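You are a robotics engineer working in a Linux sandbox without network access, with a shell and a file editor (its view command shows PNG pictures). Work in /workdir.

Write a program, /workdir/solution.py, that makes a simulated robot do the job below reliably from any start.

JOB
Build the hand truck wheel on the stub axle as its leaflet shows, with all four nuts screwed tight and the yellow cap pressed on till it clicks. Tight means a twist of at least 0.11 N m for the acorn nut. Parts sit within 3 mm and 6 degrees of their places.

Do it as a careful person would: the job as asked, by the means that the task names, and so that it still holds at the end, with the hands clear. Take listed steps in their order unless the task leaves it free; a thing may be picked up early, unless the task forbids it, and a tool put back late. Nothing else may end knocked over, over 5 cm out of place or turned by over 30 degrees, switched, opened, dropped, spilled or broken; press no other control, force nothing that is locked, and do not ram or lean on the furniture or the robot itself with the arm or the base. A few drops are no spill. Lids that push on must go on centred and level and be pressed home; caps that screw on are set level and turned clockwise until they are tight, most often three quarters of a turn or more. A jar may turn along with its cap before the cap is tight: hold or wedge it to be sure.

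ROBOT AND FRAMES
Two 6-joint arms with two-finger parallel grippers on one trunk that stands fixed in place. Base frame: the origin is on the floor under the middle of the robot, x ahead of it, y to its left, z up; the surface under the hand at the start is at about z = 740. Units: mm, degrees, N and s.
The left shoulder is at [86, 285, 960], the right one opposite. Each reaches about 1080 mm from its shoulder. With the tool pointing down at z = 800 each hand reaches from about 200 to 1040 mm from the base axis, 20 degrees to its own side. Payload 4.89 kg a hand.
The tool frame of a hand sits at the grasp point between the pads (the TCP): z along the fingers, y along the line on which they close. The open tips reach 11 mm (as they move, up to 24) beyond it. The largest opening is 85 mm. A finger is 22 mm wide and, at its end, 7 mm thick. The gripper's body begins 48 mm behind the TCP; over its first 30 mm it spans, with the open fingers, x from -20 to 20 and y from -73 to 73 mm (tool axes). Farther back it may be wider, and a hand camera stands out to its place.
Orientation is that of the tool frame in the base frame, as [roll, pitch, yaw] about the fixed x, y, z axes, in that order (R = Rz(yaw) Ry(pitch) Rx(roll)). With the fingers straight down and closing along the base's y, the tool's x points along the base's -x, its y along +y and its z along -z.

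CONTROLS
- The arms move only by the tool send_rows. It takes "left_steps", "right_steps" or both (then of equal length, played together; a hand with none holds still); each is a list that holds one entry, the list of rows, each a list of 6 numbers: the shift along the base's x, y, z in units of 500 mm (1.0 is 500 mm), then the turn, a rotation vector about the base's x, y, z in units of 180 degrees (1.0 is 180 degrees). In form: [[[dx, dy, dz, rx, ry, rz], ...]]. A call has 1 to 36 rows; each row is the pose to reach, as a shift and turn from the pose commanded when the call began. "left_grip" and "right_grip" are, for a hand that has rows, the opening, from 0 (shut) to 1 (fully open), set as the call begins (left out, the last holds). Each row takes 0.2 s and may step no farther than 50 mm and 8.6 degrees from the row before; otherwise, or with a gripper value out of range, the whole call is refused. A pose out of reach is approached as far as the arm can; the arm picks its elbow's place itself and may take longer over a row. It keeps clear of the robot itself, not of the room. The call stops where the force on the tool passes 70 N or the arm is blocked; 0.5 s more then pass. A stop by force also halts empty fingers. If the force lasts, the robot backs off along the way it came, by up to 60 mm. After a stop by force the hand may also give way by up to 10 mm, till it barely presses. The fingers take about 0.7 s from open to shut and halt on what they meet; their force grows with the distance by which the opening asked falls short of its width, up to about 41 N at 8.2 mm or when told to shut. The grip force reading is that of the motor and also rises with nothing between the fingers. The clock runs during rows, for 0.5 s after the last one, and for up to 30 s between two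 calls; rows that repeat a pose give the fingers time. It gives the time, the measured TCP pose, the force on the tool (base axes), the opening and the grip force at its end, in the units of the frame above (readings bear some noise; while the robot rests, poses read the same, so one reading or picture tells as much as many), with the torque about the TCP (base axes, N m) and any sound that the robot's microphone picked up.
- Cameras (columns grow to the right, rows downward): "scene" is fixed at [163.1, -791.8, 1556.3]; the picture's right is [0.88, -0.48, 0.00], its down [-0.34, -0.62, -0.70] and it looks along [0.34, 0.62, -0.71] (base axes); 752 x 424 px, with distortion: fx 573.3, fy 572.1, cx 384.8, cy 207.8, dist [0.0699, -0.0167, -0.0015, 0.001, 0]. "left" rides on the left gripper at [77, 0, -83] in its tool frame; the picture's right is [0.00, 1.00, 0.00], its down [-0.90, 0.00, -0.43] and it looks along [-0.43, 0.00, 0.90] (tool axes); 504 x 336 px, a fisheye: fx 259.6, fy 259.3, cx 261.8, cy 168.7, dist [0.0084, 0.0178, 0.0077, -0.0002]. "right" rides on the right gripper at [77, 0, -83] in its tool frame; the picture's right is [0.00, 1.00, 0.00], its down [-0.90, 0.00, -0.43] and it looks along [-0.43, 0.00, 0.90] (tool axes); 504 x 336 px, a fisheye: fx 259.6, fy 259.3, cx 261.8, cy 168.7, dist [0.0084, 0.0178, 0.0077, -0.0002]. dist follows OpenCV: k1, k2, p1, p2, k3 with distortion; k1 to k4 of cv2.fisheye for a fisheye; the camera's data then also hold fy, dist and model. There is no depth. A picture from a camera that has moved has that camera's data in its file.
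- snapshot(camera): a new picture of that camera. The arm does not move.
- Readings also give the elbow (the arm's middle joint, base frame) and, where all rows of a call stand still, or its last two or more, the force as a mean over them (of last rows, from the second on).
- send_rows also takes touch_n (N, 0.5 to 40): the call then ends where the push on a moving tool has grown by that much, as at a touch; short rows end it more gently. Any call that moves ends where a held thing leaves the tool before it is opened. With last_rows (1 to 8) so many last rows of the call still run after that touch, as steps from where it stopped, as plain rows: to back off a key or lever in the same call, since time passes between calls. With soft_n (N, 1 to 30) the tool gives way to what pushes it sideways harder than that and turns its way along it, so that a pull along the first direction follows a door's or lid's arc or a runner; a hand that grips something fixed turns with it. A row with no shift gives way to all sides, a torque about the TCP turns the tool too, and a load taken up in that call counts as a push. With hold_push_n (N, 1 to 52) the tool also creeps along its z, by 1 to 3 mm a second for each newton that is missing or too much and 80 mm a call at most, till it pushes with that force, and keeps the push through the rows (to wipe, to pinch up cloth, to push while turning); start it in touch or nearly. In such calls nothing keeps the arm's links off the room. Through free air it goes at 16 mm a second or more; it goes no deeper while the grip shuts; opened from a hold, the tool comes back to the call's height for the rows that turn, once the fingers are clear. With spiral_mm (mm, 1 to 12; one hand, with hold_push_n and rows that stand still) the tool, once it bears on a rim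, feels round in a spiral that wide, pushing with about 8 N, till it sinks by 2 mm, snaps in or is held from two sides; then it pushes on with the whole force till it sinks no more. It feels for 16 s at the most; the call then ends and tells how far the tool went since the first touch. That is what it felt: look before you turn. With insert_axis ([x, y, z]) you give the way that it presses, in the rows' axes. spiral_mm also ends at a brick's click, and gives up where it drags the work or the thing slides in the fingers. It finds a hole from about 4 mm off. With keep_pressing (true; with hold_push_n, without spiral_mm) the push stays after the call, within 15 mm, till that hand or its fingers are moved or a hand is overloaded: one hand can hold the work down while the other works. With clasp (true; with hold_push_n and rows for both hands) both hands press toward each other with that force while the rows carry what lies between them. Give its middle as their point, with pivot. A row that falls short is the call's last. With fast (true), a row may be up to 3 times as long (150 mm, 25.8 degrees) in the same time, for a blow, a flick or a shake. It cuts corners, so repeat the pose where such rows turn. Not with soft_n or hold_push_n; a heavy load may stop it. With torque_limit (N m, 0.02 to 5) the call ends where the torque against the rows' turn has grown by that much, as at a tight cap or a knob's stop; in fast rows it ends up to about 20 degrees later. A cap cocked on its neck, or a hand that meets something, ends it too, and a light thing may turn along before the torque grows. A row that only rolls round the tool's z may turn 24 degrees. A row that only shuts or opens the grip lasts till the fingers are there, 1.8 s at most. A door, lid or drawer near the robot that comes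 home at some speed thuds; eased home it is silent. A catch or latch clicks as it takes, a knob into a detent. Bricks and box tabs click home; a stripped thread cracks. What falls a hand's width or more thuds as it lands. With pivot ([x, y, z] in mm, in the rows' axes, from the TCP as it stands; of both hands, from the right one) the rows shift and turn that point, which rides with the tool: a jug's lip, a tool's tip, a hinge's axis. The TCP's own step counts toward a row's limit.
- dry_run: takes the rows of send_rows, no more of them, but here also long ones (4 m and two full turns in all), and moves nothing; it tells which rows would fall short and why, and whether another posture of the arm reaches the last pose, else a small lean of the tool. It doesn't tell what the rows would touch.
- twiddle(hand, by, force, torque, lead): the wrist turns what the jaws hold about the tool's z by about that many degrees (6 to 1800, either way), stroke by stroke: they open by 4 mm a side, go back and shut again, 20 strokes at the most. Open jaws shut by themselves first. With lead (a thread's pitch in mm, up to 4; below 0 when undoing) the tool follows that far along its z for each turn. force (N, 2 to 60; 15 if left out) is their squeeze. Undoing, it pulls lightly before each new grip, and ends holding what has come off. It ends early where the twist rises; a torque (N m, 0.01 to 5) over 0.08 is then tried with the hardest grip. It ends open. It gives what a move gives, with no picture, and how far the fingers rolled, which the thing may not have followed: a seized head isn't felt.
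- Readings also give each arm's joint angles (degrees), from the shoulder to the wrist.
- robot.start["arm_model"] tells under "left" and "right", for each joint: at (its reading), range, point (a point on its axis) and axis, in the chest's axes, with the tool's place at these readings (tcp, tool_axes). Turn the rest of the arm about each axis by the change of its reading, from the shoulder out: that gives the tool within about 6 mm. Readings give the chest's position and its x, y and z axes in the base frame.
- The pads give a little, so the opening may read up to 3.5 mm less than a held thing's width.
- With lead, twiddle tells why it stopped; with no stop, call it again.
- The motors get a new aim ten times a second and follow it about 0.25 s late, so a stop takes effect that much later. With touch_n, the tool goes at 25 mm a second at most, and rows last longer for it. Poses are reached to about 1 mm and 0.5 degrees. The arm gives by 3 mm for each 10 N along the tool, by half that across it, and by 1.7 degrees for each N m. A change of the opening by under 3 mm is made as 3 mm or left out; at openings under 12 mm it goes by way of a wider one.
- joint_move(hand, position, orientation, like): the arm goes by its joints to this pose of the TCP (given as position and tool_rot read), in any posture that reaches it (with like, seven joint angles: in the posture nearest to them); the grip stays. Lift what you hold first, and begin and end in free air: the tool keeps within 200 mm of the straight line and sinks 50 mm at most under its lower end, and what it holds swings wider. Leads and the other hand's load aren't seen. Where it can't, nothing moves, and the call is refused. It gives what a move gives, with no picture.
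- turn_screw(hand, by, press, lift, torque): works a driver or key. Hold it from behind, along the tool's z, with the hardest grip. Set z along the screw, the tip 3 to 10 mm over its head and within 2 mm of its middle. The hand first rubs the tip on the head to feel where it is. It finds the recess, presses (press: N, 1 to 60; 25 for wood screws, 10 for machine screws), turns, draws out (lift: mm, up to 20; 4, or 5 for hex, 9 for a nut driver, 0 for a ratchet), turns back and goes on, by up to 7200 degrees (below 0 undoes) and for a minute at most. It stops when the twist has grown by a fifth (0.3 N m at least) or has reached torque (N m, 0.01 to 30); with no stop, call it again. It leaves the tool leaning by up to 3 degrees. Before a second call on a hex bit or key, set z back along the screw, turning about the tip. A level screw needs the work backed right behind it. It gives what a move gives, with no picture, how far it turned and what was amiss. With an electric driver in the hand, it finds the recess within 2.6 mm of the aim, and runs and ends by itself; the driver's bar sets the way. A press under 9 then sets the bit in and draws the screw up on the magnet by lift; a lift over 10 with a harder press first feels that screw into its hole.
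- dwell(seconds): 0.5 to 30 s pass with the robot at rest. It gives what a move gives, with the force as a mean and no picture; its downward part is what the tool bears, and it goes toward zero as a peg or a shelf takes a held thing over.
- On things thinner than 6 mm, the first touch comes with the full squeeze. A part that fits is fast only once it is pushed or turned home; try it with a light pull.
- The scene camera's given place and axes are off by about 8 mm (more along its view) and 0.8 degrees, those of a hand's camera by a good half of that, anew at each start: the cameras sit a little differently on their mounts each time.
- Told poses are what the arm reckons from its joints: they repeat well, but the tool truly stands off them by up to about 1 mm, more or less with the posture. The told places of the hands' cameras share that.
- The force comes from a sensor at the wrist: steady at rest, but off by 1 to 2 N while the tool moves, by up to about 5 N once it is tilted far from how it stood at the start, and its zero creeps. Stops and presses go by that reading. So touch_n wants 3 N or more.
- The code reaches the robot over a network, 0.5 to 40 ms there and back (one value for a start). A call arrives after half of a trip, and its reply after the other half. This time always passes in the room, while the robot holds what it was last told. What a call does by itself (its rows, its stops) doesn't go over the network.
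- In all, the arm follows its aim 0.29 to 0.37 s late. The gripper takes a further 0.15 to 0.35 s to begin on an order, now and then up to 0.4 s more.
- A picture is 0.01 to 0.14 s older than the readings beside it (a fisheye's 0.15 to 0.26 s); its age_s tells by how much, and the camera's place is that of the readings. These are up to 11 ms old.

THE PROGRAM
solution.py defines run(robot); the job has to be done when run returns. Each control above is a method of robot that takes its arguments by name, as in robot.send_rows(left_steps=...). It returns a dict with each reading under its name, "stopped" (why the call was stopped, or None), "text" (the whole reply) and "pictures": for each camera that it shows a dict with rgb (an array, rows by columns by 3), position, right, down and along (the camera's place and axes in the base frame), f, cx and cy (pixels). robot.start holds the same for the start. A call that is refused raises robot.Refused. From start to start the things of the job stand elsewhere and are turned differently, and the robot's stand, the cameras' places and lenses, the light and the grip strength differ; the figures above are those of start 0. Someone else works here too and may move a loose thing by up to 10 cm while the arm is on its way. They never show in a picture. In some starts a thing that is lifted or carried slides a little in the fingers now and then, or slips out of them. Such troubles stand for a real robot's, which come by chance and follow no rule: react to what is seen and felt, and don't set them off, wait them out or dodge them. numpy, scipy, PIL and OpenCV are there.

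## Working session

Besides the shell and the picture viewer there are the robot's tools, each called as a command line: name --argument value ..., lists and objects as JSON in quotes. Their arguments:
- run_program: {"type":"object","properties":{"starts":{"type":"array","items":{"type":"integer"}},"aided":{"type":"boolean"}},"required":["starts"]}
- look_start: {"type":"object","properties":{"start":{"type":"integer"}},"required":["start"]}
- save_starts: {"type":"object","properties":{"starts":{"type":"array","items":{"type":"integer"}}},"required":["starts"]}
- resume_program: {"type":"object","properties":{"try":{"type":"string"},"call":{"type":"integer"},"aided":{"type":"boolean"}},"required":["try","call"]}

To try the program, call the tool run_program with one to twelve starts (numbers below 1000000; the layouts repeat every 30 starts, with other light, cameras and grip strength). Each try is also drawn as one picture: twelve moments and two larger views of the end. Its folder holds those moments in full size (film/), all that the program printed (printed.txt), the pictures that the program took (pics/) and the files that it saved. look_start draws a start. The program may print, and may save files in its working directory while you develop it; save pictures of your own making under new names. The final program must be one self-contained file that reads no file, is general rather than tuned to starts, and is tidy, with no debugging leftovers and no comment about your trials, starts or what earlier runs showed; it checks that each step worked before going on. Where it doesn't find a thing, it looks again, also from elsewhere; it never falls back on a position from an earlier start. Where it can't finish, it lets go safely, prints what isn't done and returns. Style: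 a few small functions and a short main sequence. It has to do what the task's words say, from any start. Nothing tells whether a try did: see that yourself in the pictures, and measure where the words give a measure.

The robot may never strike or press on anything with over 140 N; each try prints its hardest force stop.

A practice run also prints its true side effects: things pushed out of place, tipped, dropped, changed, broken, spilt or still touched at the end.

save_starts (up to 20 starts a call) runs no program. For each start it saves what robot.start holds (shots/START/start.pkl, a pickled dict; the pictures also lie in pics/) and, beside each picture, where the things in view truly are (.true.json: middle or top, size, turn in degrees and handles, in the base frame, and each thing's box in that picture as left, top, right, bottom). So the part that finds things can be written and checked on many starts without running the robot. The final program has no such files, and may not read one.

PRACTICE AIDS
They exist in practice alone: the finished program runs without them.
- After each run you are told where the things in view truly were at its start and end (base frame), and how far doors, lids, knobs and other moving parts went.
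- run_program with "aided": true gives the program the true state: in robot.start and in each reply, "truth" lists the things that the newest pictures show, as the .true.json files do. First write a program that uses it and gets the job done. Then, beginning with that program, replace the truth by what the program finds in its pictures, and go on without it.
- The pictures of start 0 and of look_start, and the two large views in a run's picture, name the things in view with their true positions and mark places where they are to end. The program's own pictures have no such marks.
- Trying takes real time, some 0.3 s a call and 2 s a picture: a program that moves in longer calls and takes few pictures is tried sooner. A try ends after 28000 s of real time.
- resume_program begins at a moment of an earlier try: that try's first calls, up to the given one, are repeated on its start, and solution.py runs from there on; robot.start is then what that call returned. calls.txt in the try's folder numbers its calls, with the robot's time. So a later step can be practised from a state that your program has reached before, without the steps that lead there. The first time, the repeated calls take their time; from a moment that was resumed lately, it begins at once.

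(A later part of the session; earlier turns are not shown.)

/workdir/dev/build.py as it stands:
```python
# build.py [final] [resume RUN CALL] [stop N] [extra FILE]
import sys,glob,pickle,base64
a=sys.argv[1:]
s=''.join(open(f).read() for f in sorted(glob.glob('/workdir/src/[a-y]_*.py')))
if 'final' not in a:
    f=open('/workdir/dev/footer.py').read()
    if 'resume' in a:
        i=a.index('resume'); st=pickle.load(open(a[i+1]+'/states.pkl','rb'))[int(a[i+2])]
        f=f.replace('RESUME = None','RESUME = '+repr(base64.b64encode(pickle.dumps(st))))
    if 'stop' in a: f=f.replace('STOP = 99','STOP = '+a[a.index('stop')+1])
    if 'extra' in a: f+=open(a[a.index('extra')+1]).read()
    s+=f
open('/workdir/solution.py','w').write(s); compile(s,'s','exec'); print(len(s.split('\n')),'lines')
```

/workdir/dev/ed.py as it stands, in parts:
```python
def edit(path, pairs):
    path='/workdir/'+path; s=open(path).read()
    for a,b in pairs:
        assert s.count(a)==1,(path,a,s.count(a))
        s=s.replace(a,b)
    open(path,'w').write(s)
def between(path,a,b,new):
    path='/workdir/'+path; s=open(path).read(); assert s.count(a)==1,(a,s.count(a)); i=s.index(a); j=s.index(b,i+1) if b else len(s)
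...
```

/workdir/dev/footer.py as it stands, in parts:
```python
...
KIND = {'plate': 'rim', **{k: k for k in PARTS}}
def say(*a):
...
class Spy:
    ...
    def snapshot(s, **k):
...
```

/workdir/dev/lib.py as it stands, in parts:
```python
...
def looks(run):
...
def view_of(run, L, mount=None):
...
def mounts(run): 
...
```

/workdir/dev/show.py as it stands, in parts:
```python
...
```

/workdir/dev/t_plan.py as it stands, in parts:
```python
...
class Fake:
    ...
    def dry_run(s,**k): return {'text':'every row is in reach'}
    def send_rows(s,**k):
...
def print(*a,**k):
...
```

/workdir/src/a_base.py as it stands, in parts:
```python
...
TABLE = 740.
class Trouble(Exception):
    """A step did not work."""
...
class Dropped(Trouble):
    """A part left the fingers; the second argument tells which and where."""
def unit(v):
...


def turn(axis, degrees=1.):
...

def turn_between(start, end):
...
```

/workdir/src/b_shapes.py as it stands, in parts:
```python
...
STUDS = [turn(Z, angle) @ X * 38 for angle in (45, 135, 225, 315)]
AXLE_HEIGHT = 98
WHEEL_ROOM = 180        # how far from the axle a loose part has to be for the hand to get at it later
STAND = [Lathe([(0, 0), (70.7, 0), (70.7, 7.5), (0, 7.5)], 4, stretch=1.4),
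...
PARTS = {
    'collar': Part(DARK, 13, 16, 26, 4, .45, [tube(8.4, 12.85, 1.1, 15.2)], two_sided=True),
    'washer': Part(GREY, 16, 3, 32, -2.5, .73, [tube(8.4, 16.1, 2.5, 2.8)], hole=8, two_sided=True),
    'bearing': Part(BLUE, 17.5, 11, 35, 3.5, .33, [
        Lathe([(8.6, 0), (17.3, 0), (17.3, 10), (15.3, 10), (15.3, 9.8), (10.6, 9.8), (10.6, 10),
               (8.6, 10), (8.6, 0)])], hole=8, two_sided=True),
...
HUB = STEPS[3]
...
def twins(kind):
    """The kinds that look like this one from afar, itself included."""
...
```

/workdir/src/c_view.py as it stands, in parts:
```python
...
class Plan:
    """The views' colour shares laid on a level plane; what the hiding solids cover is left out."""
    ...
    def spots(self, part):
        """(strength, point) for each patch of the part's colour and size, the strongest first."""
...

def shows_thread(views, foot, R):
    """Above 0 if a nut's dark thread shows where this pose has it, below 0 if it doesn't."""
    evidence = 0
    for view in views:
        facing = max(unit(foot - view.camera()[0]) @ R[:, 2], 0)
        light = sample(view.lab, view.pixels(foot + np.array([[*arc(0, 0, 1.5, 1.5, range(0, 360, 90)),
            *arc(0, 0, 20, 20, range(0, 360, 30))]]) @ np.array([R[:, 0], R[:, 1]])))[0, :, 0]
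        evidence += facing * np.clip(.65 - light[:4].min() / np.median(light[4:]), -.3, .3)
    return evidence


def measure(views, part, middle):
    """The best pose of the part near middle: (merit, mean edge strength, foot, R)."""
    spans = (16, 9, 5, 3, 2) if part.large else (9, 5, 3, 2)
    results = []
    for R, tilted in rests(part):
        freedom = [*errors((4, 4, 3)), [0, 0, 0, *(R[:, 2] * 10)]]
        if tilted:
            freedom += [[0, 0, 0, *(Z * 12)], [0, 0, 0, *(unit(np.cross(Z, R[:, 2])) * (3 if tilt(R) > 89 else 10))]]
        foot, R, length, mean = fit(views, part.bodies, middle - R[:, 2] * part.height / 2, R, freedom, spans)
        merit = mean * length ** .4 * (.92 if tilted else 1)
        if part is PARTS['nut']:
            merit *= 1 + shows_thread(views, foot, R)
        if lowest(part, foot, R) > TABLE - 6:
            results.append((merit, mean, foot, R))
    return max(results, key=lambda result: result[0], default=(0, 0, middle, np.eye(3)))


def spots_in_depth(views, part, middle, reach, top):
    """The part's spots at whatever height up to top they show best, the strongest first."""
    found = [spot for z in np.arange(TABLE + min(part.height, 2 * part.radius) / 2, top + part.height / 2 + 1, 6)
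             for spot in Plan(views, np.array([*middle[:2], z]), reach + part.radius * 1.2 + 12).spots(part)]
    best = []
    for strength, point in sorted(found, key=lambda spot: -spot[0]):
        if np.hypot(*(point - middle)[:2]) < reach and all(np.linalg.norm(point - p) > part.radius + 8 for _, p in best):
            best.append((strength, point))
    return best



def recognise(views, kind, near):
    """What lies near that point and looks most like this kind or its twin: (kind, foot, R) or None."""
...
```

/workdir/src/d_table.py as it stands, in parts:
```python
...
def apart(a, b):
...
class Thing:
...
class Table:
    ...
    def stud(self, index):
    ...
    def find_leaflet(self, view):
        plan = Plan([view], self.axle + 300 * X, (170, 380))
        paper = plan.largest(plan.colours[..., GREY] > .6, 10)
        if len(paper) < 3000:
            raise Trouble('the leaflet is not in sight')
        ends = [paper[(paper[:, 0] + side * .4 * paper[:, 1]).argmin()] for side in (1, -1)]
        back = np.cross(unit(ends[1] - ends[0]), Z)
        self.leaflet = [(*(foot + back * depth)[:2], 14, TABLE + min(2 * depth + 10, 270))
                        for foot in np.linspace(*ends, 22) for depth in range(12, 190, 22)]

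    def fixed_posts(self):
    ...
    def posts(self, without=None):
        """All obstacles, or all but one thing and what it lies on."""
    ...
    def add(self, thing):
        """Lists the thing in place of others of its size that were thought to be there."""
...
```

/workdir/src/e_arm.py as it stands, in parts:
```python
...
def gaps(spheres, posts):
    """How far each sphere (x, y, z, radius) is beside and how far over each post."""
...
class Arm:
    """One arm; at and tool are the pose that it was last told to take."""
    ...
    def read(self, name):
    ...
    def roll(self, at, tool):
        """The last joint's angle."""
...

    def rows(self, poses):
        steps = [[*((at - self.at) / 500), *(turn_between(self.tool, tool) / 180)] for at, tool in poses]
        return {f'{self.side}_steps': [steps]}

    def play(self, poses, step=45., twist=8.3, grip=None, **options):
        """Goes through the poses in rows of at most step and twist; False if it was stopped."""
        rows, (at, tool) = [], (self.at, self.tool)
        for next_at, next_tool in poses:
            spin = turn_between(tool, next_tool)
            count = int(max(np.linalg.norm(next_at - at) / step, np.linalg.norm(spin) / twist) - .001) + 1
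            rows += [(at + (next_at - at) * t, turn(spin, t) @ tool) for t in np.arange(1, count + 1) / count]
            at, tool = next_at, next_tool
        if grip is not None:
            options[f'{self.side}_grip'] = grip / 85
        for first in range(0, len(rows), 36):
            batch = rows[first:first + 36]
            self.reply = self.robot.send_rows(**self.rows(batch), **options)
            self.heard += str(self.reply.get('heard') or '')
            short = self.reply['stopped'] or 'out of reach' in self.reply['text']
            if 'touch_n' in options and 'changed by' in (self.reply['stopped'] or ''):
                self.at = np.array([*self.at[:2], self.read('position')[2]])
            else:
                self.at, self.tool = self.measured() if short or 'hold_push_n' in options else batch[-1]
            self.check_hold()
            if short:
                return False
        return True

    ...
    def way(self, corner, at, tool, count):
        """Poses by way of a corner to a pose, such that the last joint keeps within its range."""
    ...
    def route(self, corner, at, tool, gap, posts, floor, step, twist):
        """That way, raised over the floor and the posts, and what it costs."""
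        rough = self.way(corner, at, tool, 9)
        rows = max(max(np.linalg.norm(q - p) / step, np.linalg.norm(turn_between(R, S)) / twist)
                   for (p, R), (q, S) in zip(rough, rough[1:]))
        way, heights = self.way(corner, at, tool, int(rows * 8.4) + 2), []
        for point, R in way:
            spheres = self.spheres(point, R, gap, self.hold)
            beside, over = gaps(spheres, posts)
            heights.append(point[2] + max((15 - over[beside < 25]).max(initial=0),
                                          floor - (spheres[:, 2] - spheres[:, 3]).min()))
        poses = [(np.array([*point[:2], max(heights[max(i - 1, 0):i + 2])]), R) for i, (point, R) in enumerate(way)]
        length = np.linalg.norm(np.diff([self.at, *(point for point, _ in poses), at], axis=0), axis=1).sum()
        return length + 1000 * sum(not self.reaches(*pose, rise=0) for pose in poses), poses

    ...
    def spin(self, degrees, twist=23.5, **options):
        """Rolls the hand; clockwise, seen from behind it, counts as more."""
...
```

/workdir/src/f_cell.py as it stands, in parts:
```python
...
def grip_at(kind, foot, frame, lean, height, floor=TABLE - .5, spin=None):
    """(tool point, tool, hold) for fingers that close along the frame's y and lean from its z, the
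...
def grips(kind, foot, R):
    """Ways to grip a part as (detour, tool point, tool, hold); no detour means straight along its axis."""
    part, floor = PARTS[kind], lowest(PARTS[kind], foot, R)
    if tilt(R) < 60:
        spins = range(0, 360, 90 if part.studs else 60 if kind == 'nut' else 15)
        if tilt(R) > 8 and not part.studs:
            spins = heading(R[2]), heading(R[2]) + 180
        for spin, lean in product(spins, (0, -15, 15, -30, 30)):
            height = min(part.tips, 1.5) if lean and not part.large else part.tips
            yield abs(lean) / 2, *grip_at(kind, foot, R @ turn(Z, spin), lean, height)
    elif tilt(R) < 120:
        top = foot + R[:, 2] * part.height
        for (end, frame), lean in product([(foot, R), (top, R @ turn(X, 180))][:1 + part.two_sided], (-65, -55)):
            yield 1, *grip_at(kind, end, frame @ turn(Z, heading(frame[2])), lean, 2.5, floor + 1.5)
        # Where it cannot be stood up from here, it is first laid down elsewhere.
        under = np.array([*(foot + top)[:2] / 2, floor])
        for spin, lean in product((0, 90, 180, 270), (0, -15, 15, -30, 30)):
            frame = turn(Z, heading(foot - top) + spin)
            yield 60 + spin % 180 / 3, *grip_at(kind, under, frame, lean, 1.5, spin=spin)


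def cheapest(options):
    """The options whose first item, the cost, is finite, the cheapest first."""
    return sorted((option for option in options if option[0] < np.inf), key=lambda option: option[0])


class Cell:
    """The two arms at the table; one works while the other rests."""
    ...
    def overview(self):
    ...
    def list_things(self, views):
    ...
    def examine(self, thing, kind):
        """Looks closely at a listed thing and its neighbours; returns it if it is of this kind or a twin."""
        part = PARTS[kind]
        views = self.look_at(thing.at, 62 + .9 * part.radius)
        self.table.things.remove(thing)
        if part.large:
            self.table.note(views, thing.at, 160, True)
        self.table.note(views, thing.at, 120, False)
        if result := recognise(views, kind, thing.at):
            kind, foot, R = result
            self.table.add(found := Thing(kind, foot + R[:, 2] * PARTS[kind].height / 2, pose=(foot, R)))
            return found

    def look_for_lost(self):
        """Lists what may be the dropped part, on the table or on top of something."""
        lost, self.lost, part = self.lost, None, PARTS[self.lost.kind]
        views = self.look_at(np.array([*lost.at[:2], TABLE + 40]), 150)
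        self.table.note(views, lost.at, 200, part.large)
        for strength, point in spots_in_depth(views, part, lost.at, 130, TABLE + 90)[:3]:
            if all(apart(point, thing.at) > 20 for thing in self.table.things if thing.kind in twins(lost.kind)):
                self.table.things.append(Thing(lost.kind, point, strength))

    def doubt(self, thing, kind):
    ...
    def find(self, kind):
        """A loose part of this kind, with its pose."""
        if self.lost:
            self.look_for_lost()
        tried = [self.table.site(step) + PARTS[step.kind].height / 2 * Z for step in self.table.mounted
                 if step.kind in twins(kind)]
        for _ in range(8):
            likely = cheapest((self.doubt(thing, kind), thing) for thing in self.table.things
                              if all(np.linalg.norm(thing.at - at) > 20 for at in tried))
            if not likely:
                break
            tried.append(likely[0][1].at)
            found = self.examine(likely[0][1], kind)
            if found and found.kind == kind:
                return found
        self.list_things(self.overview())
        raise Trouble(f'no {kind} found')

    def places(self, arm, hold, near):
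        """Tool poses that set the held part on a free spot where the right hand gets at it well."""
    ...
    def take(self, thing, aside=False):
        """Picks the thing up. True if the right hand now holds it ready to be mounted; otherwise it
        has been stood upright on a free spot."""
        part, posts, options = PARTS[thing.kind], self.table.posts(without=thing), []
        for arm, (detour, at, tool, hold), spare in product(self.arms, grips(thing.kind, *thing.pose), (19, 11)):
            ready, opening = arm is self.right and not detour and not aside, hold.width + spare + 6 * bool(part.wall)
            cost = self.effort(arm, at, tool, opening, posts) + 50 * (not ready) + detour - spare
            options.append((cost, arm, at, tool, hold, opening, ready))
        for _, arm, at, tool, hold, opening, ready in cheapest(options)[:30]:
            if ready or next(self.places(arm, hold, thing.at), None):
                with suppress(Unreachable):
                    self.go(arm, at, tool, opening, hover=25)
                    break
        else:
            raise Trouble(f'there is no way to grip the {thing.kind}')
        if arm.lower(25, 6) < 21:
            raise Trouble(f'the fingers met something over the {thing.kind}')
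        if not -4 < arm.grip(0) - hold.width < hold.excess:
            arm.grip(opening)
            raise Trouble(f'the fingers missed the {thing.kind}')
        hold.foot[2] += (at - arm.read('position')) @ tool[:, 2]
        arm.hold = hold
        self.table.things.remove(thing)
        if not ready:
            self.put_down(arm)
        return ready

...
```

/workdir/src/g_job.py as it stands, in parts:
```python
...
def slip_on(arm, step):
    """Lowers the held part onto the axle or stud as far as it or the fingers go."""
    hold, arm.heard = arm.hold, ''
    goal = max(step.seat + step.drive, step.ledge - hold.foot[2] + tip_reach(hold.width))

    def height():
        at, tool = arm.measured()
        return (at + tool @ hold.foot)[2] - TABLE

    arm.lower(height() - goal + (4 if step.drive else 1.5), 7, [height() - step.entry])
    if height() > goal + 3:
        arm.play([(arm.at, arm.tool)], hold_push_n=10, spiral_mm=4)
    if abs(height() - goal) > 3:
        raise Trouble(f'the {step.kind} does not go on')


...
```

View /workdir/out/a.png

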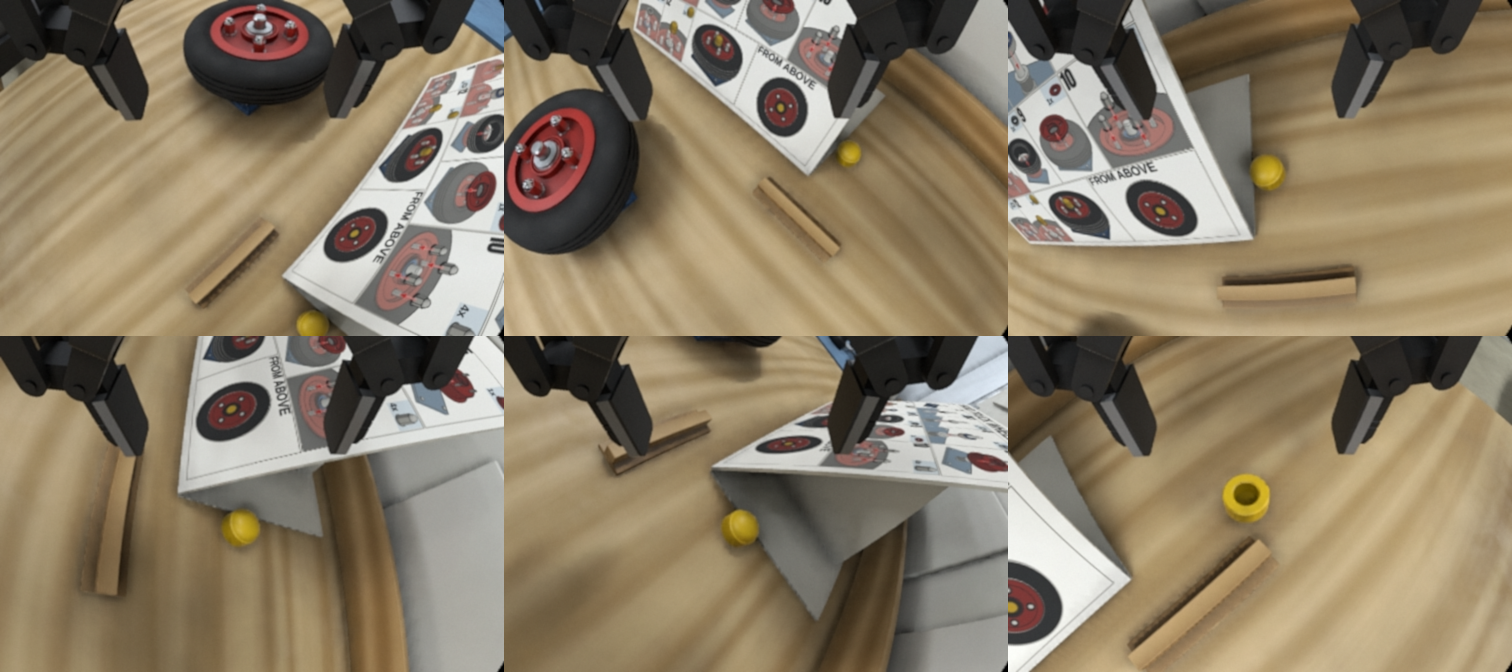

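```bash
cd /workdir; cat > /tmp/t.py <<'EOF'
exec(open('/workdir/dev/lib.py').read())
for run in ('018_start59','018_start54'):
    m,s=mounts(run); Ls=[L for L in looks(run) if 'calibrate' in L['who'] and L['side']=='right']
    vs=[view_of(run,L,m['right']) for L in Ls]
    p=Plan(vs,s['axle']+11*Z,90); print([(round(a,2),(b-s['axle']).round()) for a,b in p.spots(PARTS['nut'])])
    lf=np.array(s['leaflet']); print(lf[0],lf[-9])
EOF
python3 /tmp/t.py; cat > dev/x_dry.py <<'EOF'

def _run(robot):
    cell = Cell(robot); arm = cell.right; R = robot.robot
    arm.spin(-160 - arm.roll(arm.at, arm.tool))
    for name, angles in (('wrapped', [(a + 180) % 360 - 180 for a in range(-20, -301, -20)]), ('unwrapped', range(-20, -301, -20))):
        rows = [[0, 0, 0, 0, 0, a / 180] for a in angles]
        print(name, R.dry_run(right_steps=[rows])['text'][:300])
    try: print(R.send_rows(right_steps=[rows])['right_joint angles'])
    except Exception as e: print('refused', e)
EOF
python3 dev/build.py extra dev/x_dry.py
```

```text
[(np.float64(0.49), array([ 38., -58.,  11.])), (np.float64(0.47), array([-40., -58.,  11.])), (np.float64(0.46), array([38., 60., 11.])), (np.float64(0.41), array([-38.,  60.,  11.])), (np.float64(0.33), array([-10.,  -2.,  11.]))]
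[ 840.53 -337.49   14.    774.  ] [840.53  86.51  14.   774.  ]
[(np.float64(0.49), array([38., 60., 11.])), (np.float64(0.49), array([ 38., -58.,  11.])), (np.float64(0.45), array([-38., -58.,  11.])), (np.float64(0.43), array([-40.,  58.,  11.])), (np.float64(0.33), array([-10.,  -4.,  11.]))]
[ 809.16 -408.     14.    774.  ] [807.16  12.    14.   774.  ]
1318 lines
```

run_program --starts '[30]' --aided true

```text
start 30: the program ran to its end; ended at 6 s after 4 calls; force stops 0; side effects: none; picture: runs/019_start30/film.png
truly, at the start (base frame, mm): axle collar middle [702.0, -16.0, 748.0], turned 174.0 degrees; axle washer middle [730.0, -278.0, 755.0], turned -90.0 degrees; ball bearing middle [695.0, -86.0, 745.0], turned -16.0 degrees; wheel hub middle [365.0, -105.0, 766.0], turned 107.0 degrees; spacer sleeve middle [604.0, -504.0, 752.0], turned 86.0 degrees; ball bearing middle [875.0, -421.0, 745.0], turned 177.0 degrees; foam tire middle [651.0, 138.0, 766.0], turned -107.0 degrees; rim plate middle [433.0, -301.0, 746.0], turned 69.0 degrees; axle washer middle [730.0, -342.0, 755.0], turned -90.0 degrees; acorn nut middle [532.0, 345.0, 747.0], turned -119.0 degrees; acorn nut middle [647.0, 422.0, 747.0], turned -18.0 degrees; acorn nut middle [362.0, 109.0, 747.0], turned 2.0 degrees; acorn nut middle [773.0, 322.0, 747.0], turned -59.0 degrees; axle cap middle [595.0, -384.0, 751.0], turned -178.0 degrees; wheel leaflet middle [896.0, -114.0, 873.0], turned -88.0 degrees
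truly, at the end (base frame, mm): axle collar middle [702.0, -16.0, 748.0], turned 174.0 degrees; axle washer middle [730.0, -278.0, 755.0], turned -90.0 degrees; ball bearing middle [695.0, -86.0, 745.0], turned -16.0 degrees; wheel hub middle [365.0, -105.0, 766.0], turned 107.0 degrees; spacer sleeve middle [604.0, -504.0, 752.0], turned 86.0 degrees; ball bearing middle [875.0, -421.0, 745.0], turned 177.0 degrees; foam tire middle [651.0, 138.0, 766.0], turned -107.0 degrees; rim plate middle [433.0, -301.0, 746.0], turned 69.0 degrees; axle washer middle [730.0, -342.0, 755.0], turned -90.0 degrees; acorn nut middle [532.0, 345.0, 747.0], turned -119.0 degrees; acorn nut middle [647.0, 422.0, 747.0], turned -18.0 degrees; acorn nut middle [362.0, 109.0, 747.0], turned 2.0 degrees; acorn nut middle [773.0, 322.0, 747.0], turned -59.0 degrees; axle cap middle [595.0, -384.0, 751.0], turned -178.0 degrees; wheel leaflet middle [896.0, -114.0, 873.0], turned -88.0 degrees
[2] wrapped right hand would fall short: row 10, 11, 12, 13, 14, 15 (row 10: joint 6 at its end (1 is at the shoulder); short by 1.0 mm and 145.0 degrees; another posture of the arm reaches the last pose)
[2] unwrapped every row is in reach
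[2] [9.6, 15.7, 0.0, 87.1, 102.6, 90.0, 140.3]
```

```bash
cd /workdir; cat > /tmp/e4.py <<'EOF'
import sys; sys.path.insert(0,'/workdir/dev')
from ed import *
between('src/e_arm.py','    def rows(','    def play(','''    def rows(self, poses):
        """The poses as rows, whose turns go on past half a circle."""
        rows, last = [], np.zeros(3)
        for at, tool in poses:
            spin = turn_between(self.tool, tool)
            last = min(spin, spin - 360 * unit(spin), key=lambda way: np.linalg.norm(way - last))
            rows.append([*((at - self.at) / 500), *(last / 180)])
        return {f'{self.side}_steps': [rows]}

''')
edit('src/e_arm.py',[('''        for point, R in way:
            spheres = self.spheres(point, R, gap, self.hold)
            beside, over = gaps(spheres, posts)
            heights.append(point[2] + max((15 - over[beside < 25]).max(initial=0),
''','''        room = [np.maximum(*gaps(self.spheres(*pose, gap, self.hold), posts)).min(0) for pose in (way[0], way[-1])]
        margin = np.where(posts[:, 3] > TABLE + AXLE_HEIGHT, np.minimum(np.minimum(*room) - 4, 25), 25)
        for point, R in way:
            spheres = self.spheres(point, R, gap, self.hold)
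            beside, over = gaps(spheres, posts)
            heights.append(point[2] + max((15 - over[beside < margin]).max(initial=0),
''')])
edit('src/g_job.py',[("    if abs(height() - goal) > 3:\n","    if height() > goal + 3 or step.kind == 'nut' and height() < goal - 3:\n")])
edit('src/b_shapes.py',[("AXLE_HEIGHT = 98\n","BOLTS = [np.array([x, y, 0.]) for x in (-38, 38) for y in (-58, 58)]\nAXLE_HEIGHT = 98\n")])
edit('src/c_view.py',[
('''def shows_thread(views, foot, R):
    """Above 0 if a nut's dark thread shows''','''def shows_hole(views, foot, R):
    """Above 0 if the dark hole of a nut or cap shows'''),
("""        if part is PARTS['nut']:
            merit *= 1 + shows_thread(views, foot, R)""","""        if not part.two_sided and not part.large:
            merit *= 1 + shows_hole(views, foot, R)"""),
("    return best\n\n\n\ndef recognise","    return best\n\n\ndef recognise"),
])
edit('src/d_table.py',[
("""        back = np.cross(unit(ends[1] - ends[0]), Z)
        self.leaflet = [(*(foot + back * depth)[:2], 14, TABLE + min(2 * depth + 10, 270))
                        for foot in np.linspace(*ends, 22) for depth in range(12, 190, 22)]
""","""        along = unit(ends[1] - ends[0])
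        self.leaflet = [(*(foot + np.cross(along, Z) * depth)[:2], 14, TABLE + min(2 * depth + 10, 270))
                        for foot in np.linspace(ends[0] + 12 * along, ends[1] - 12 * along, 22)
                        for depth in range(12, 190, 22)]

    def is_false_nut(self, thing):
        \"\"\"Whether what looks like a loose nut is the axle, a bolt, a stud or a nut on a stud.\"\"\"
        tops = [self.axle + AXLE_HEIGHT * Z, *(self.axle + bolt + 14 * Z for bolt in BOLTS)]
        tops += [self.stud(index) + 92 * Z for index in range(4) if HUB in self.mounted]
        return thing.kind == 'nut' and any(apart(thing.at, top) < 9.5 and thing.at[2] < top[2] + 6 for top in tops)
"""),
])
edit('src/f_cell.py',[
("for spin, lean in product(spins, (0, -15, 15, -30, 30)):","for spin, lean in product(spins, (0, -15, 15, -30, 30, -45)):"),
("""            yield 60 + spin % 180 / 3, *grip_at(kind, under, frame, lean, 1.5, spin=spin)
""","""            yield 60 + spin % 180 / 3, *grip_at(kind, under, frame, lean, 1.5, spin=spin)
    elif not part.large:
        # What is upside down is first laid on its side.
        for frame in (turn(Z, yaw) @ turn(Y, -90) for yaw in range(0, 360, 30)):
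            side = foot + R[:, 2] * part.height / 2 - frame[:, 2] * part.radius
            yield 1, *grip_at(kind, side, frame, -65, 2.5, floor + 1.5, spin=0)
"""),
("""            self.table.add(found := Thing(kind, foot + R[:, 2] * PARTS[kind].height / 2, pose=(foot, R)))
            return found
""","""            found = Thing(kind, foot + R[:, 2] * PARTS[kind].height / 2, pose=(foot, R))
            if not self.table.is_false_nut(found):
                self.table.add(found)
                return found
"""),
("""        for strength, point in spots_in_depth(views, part, lost.at, 130, TABLE + 90)[:3]:
            if all(apart(point, thing.at) > 20 for thing in self.table.things if thing.kind in twins(lost.kind)):
                self.table.things.append(Thing(lost.kind, point, strength))
""","""        known = [thing.at for thing in self.table.things if thing.kind in twins(lost.kind)]
        spots = [Thing(lost.kind, point, strength)
                 for strength, point in spots_in_depth(views, part, lost.at, 130, TABLE + 90)]
        self.table.things += [spot for spot in spots if not self.table.is_false_nut(spot)
                              and all(apart(spot.at, at) > 20 for at in known)][:3]
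"""),
("""        self.list_things(self.overview())
        raise Trouble(f'no {kind} found')""","""        self.list_things(self.overview())
        if self.setbacks % 2:
            self.lost = Thing(kind, self.table.axle + [60, 0, 0] @ turn(Z, self.random.uniform(0, 360)))
        raise Trouble(f'no {kind} found')"""),
("""        part, posts, options = PARTS[thing.kind], self.table.posts(without=thing), []
""","""        part, posts, options = PARTS[thing.kind], self.table.posts(without=thing), []
        thing.strength = 0.
"""),
])
open('/workdir/dev/x_drop.py','w').write('''

# dev only: lets go of a carried part on the way
_rng, _move, _dropped = None, Arm.move, {}
RATE = .4
def move(arm, poses, **o):
    global _rng
    if _rng is None: _rng = np.random.default_rng(int(abs(arm.robot.start['pictures']['scene']['rgb'].sum())) + Spy.n)
    caller = sys._getframe(1).f_code.co_name
    if not (arm.hold and caller == 'travel' and len(poses) > 4 and _dropped.get(arm.hold.kind, 0) < (4 if arm.hold.kind == 'nut' else 1) and _rng.random() < RATE):
        return _move(arm, poses, **o)
    k = int(_rng.integers(2, len(poses))); kind = arm.hold.kind; _dropped[kind] = _dropped.get(kind, 0) + 1
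    _move(arm, poses[:k], **o)
    hold, arm.hold = arm.hold, None
    _move(arm, poses[k:k + 3], **{**o, 'grip': hold.width + 12})
    lost = Thing(kind, arm.at + arm.tool @ hold.foot)
    arm.robot.robot.dwell(seconds=1); Spy.n += 1
    r = arm.robot.robot.snapshot(camera='scene'); Spy.n += 1; Spy.looks.append(dict(n=Spy.n, who=['scene'], side='scene'))
    say('DROP', kind, lost.at, [(t['centre'], t['tilt']) for t in r['truth'] if KIND.get(t['name'].split()[-1]) == kind])
    raise Dropped(f'DROP {kind} at {lost.at.round()}', lost)
Arm.move = move
''')
EOF
python3 /tmp/e4.py; (python3 dev/t_plan.py 2 7 29 19 > /tmp/p0.txt 2>&1 & python3 dev/t_plan.py 12 17 23 24 > /tmp/p1.txt 2>&1; wait); sort -n /tmp/p0.txt /tmp/p1.txt | cut -c1-230; python3 dev/build.py
```

```text
2 409 cal6 cal5 bearing:r0!8 nut:r25>r65 nut:r25>r65 nut:r25>r65 nut:l25>l65 cap:r30>r30 []
7 432 cal5 cal5 nut*:r25>r65 cap*:r0>r0 tire:l0>l0 nut:r25>r65 nut:l25>l65 nut:r25>r65 [('right', array([ 411., -143.,  839.]), 160, 131), ('right', array([ 406., -143.,  837.]), 148, 129)]
12 461 cal6 cal5 cap*:r0>r0 sleeve:r15>r15 nut:r0>r0 nut:r25>r65 nut:r0>r0 nut:r25>r65!6 nut:l25>l65 nut:r0>r0 nut:r25>r65 []
17 439 cal5 cal5 nut*:r25>r65 nut:l25>l65 nut:l30>l30 nut:r25>r65 nut:l25>l65 cap:r30>r30 []
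19 415 cal5 cal5 nut:r25>r65 nut:r15>r15 nut:r25>r65 nut:r25>r65 nut:r25>r65 washer:r19>r30 []
23 455 cal5 cal5 nut:r0>r0 nut:r25>r65 nut:l0>l0 nut:r25>r65 nut:l25>l65 nut:l15>l15 nut:r25>r65 []
24 399 cal6 cal5 cap*:r0>r0 nut:r25>r65 nut:r25>r65 nut:r25>r65 nut:r25>r65 washer:r49 []
29 424 cal5 cal5 nut*:l25>l65 nut:r25>r65 nut:l25>l65 nut:l0>l0 nut:r25>r65 FAIL cap []
1335 lines
```

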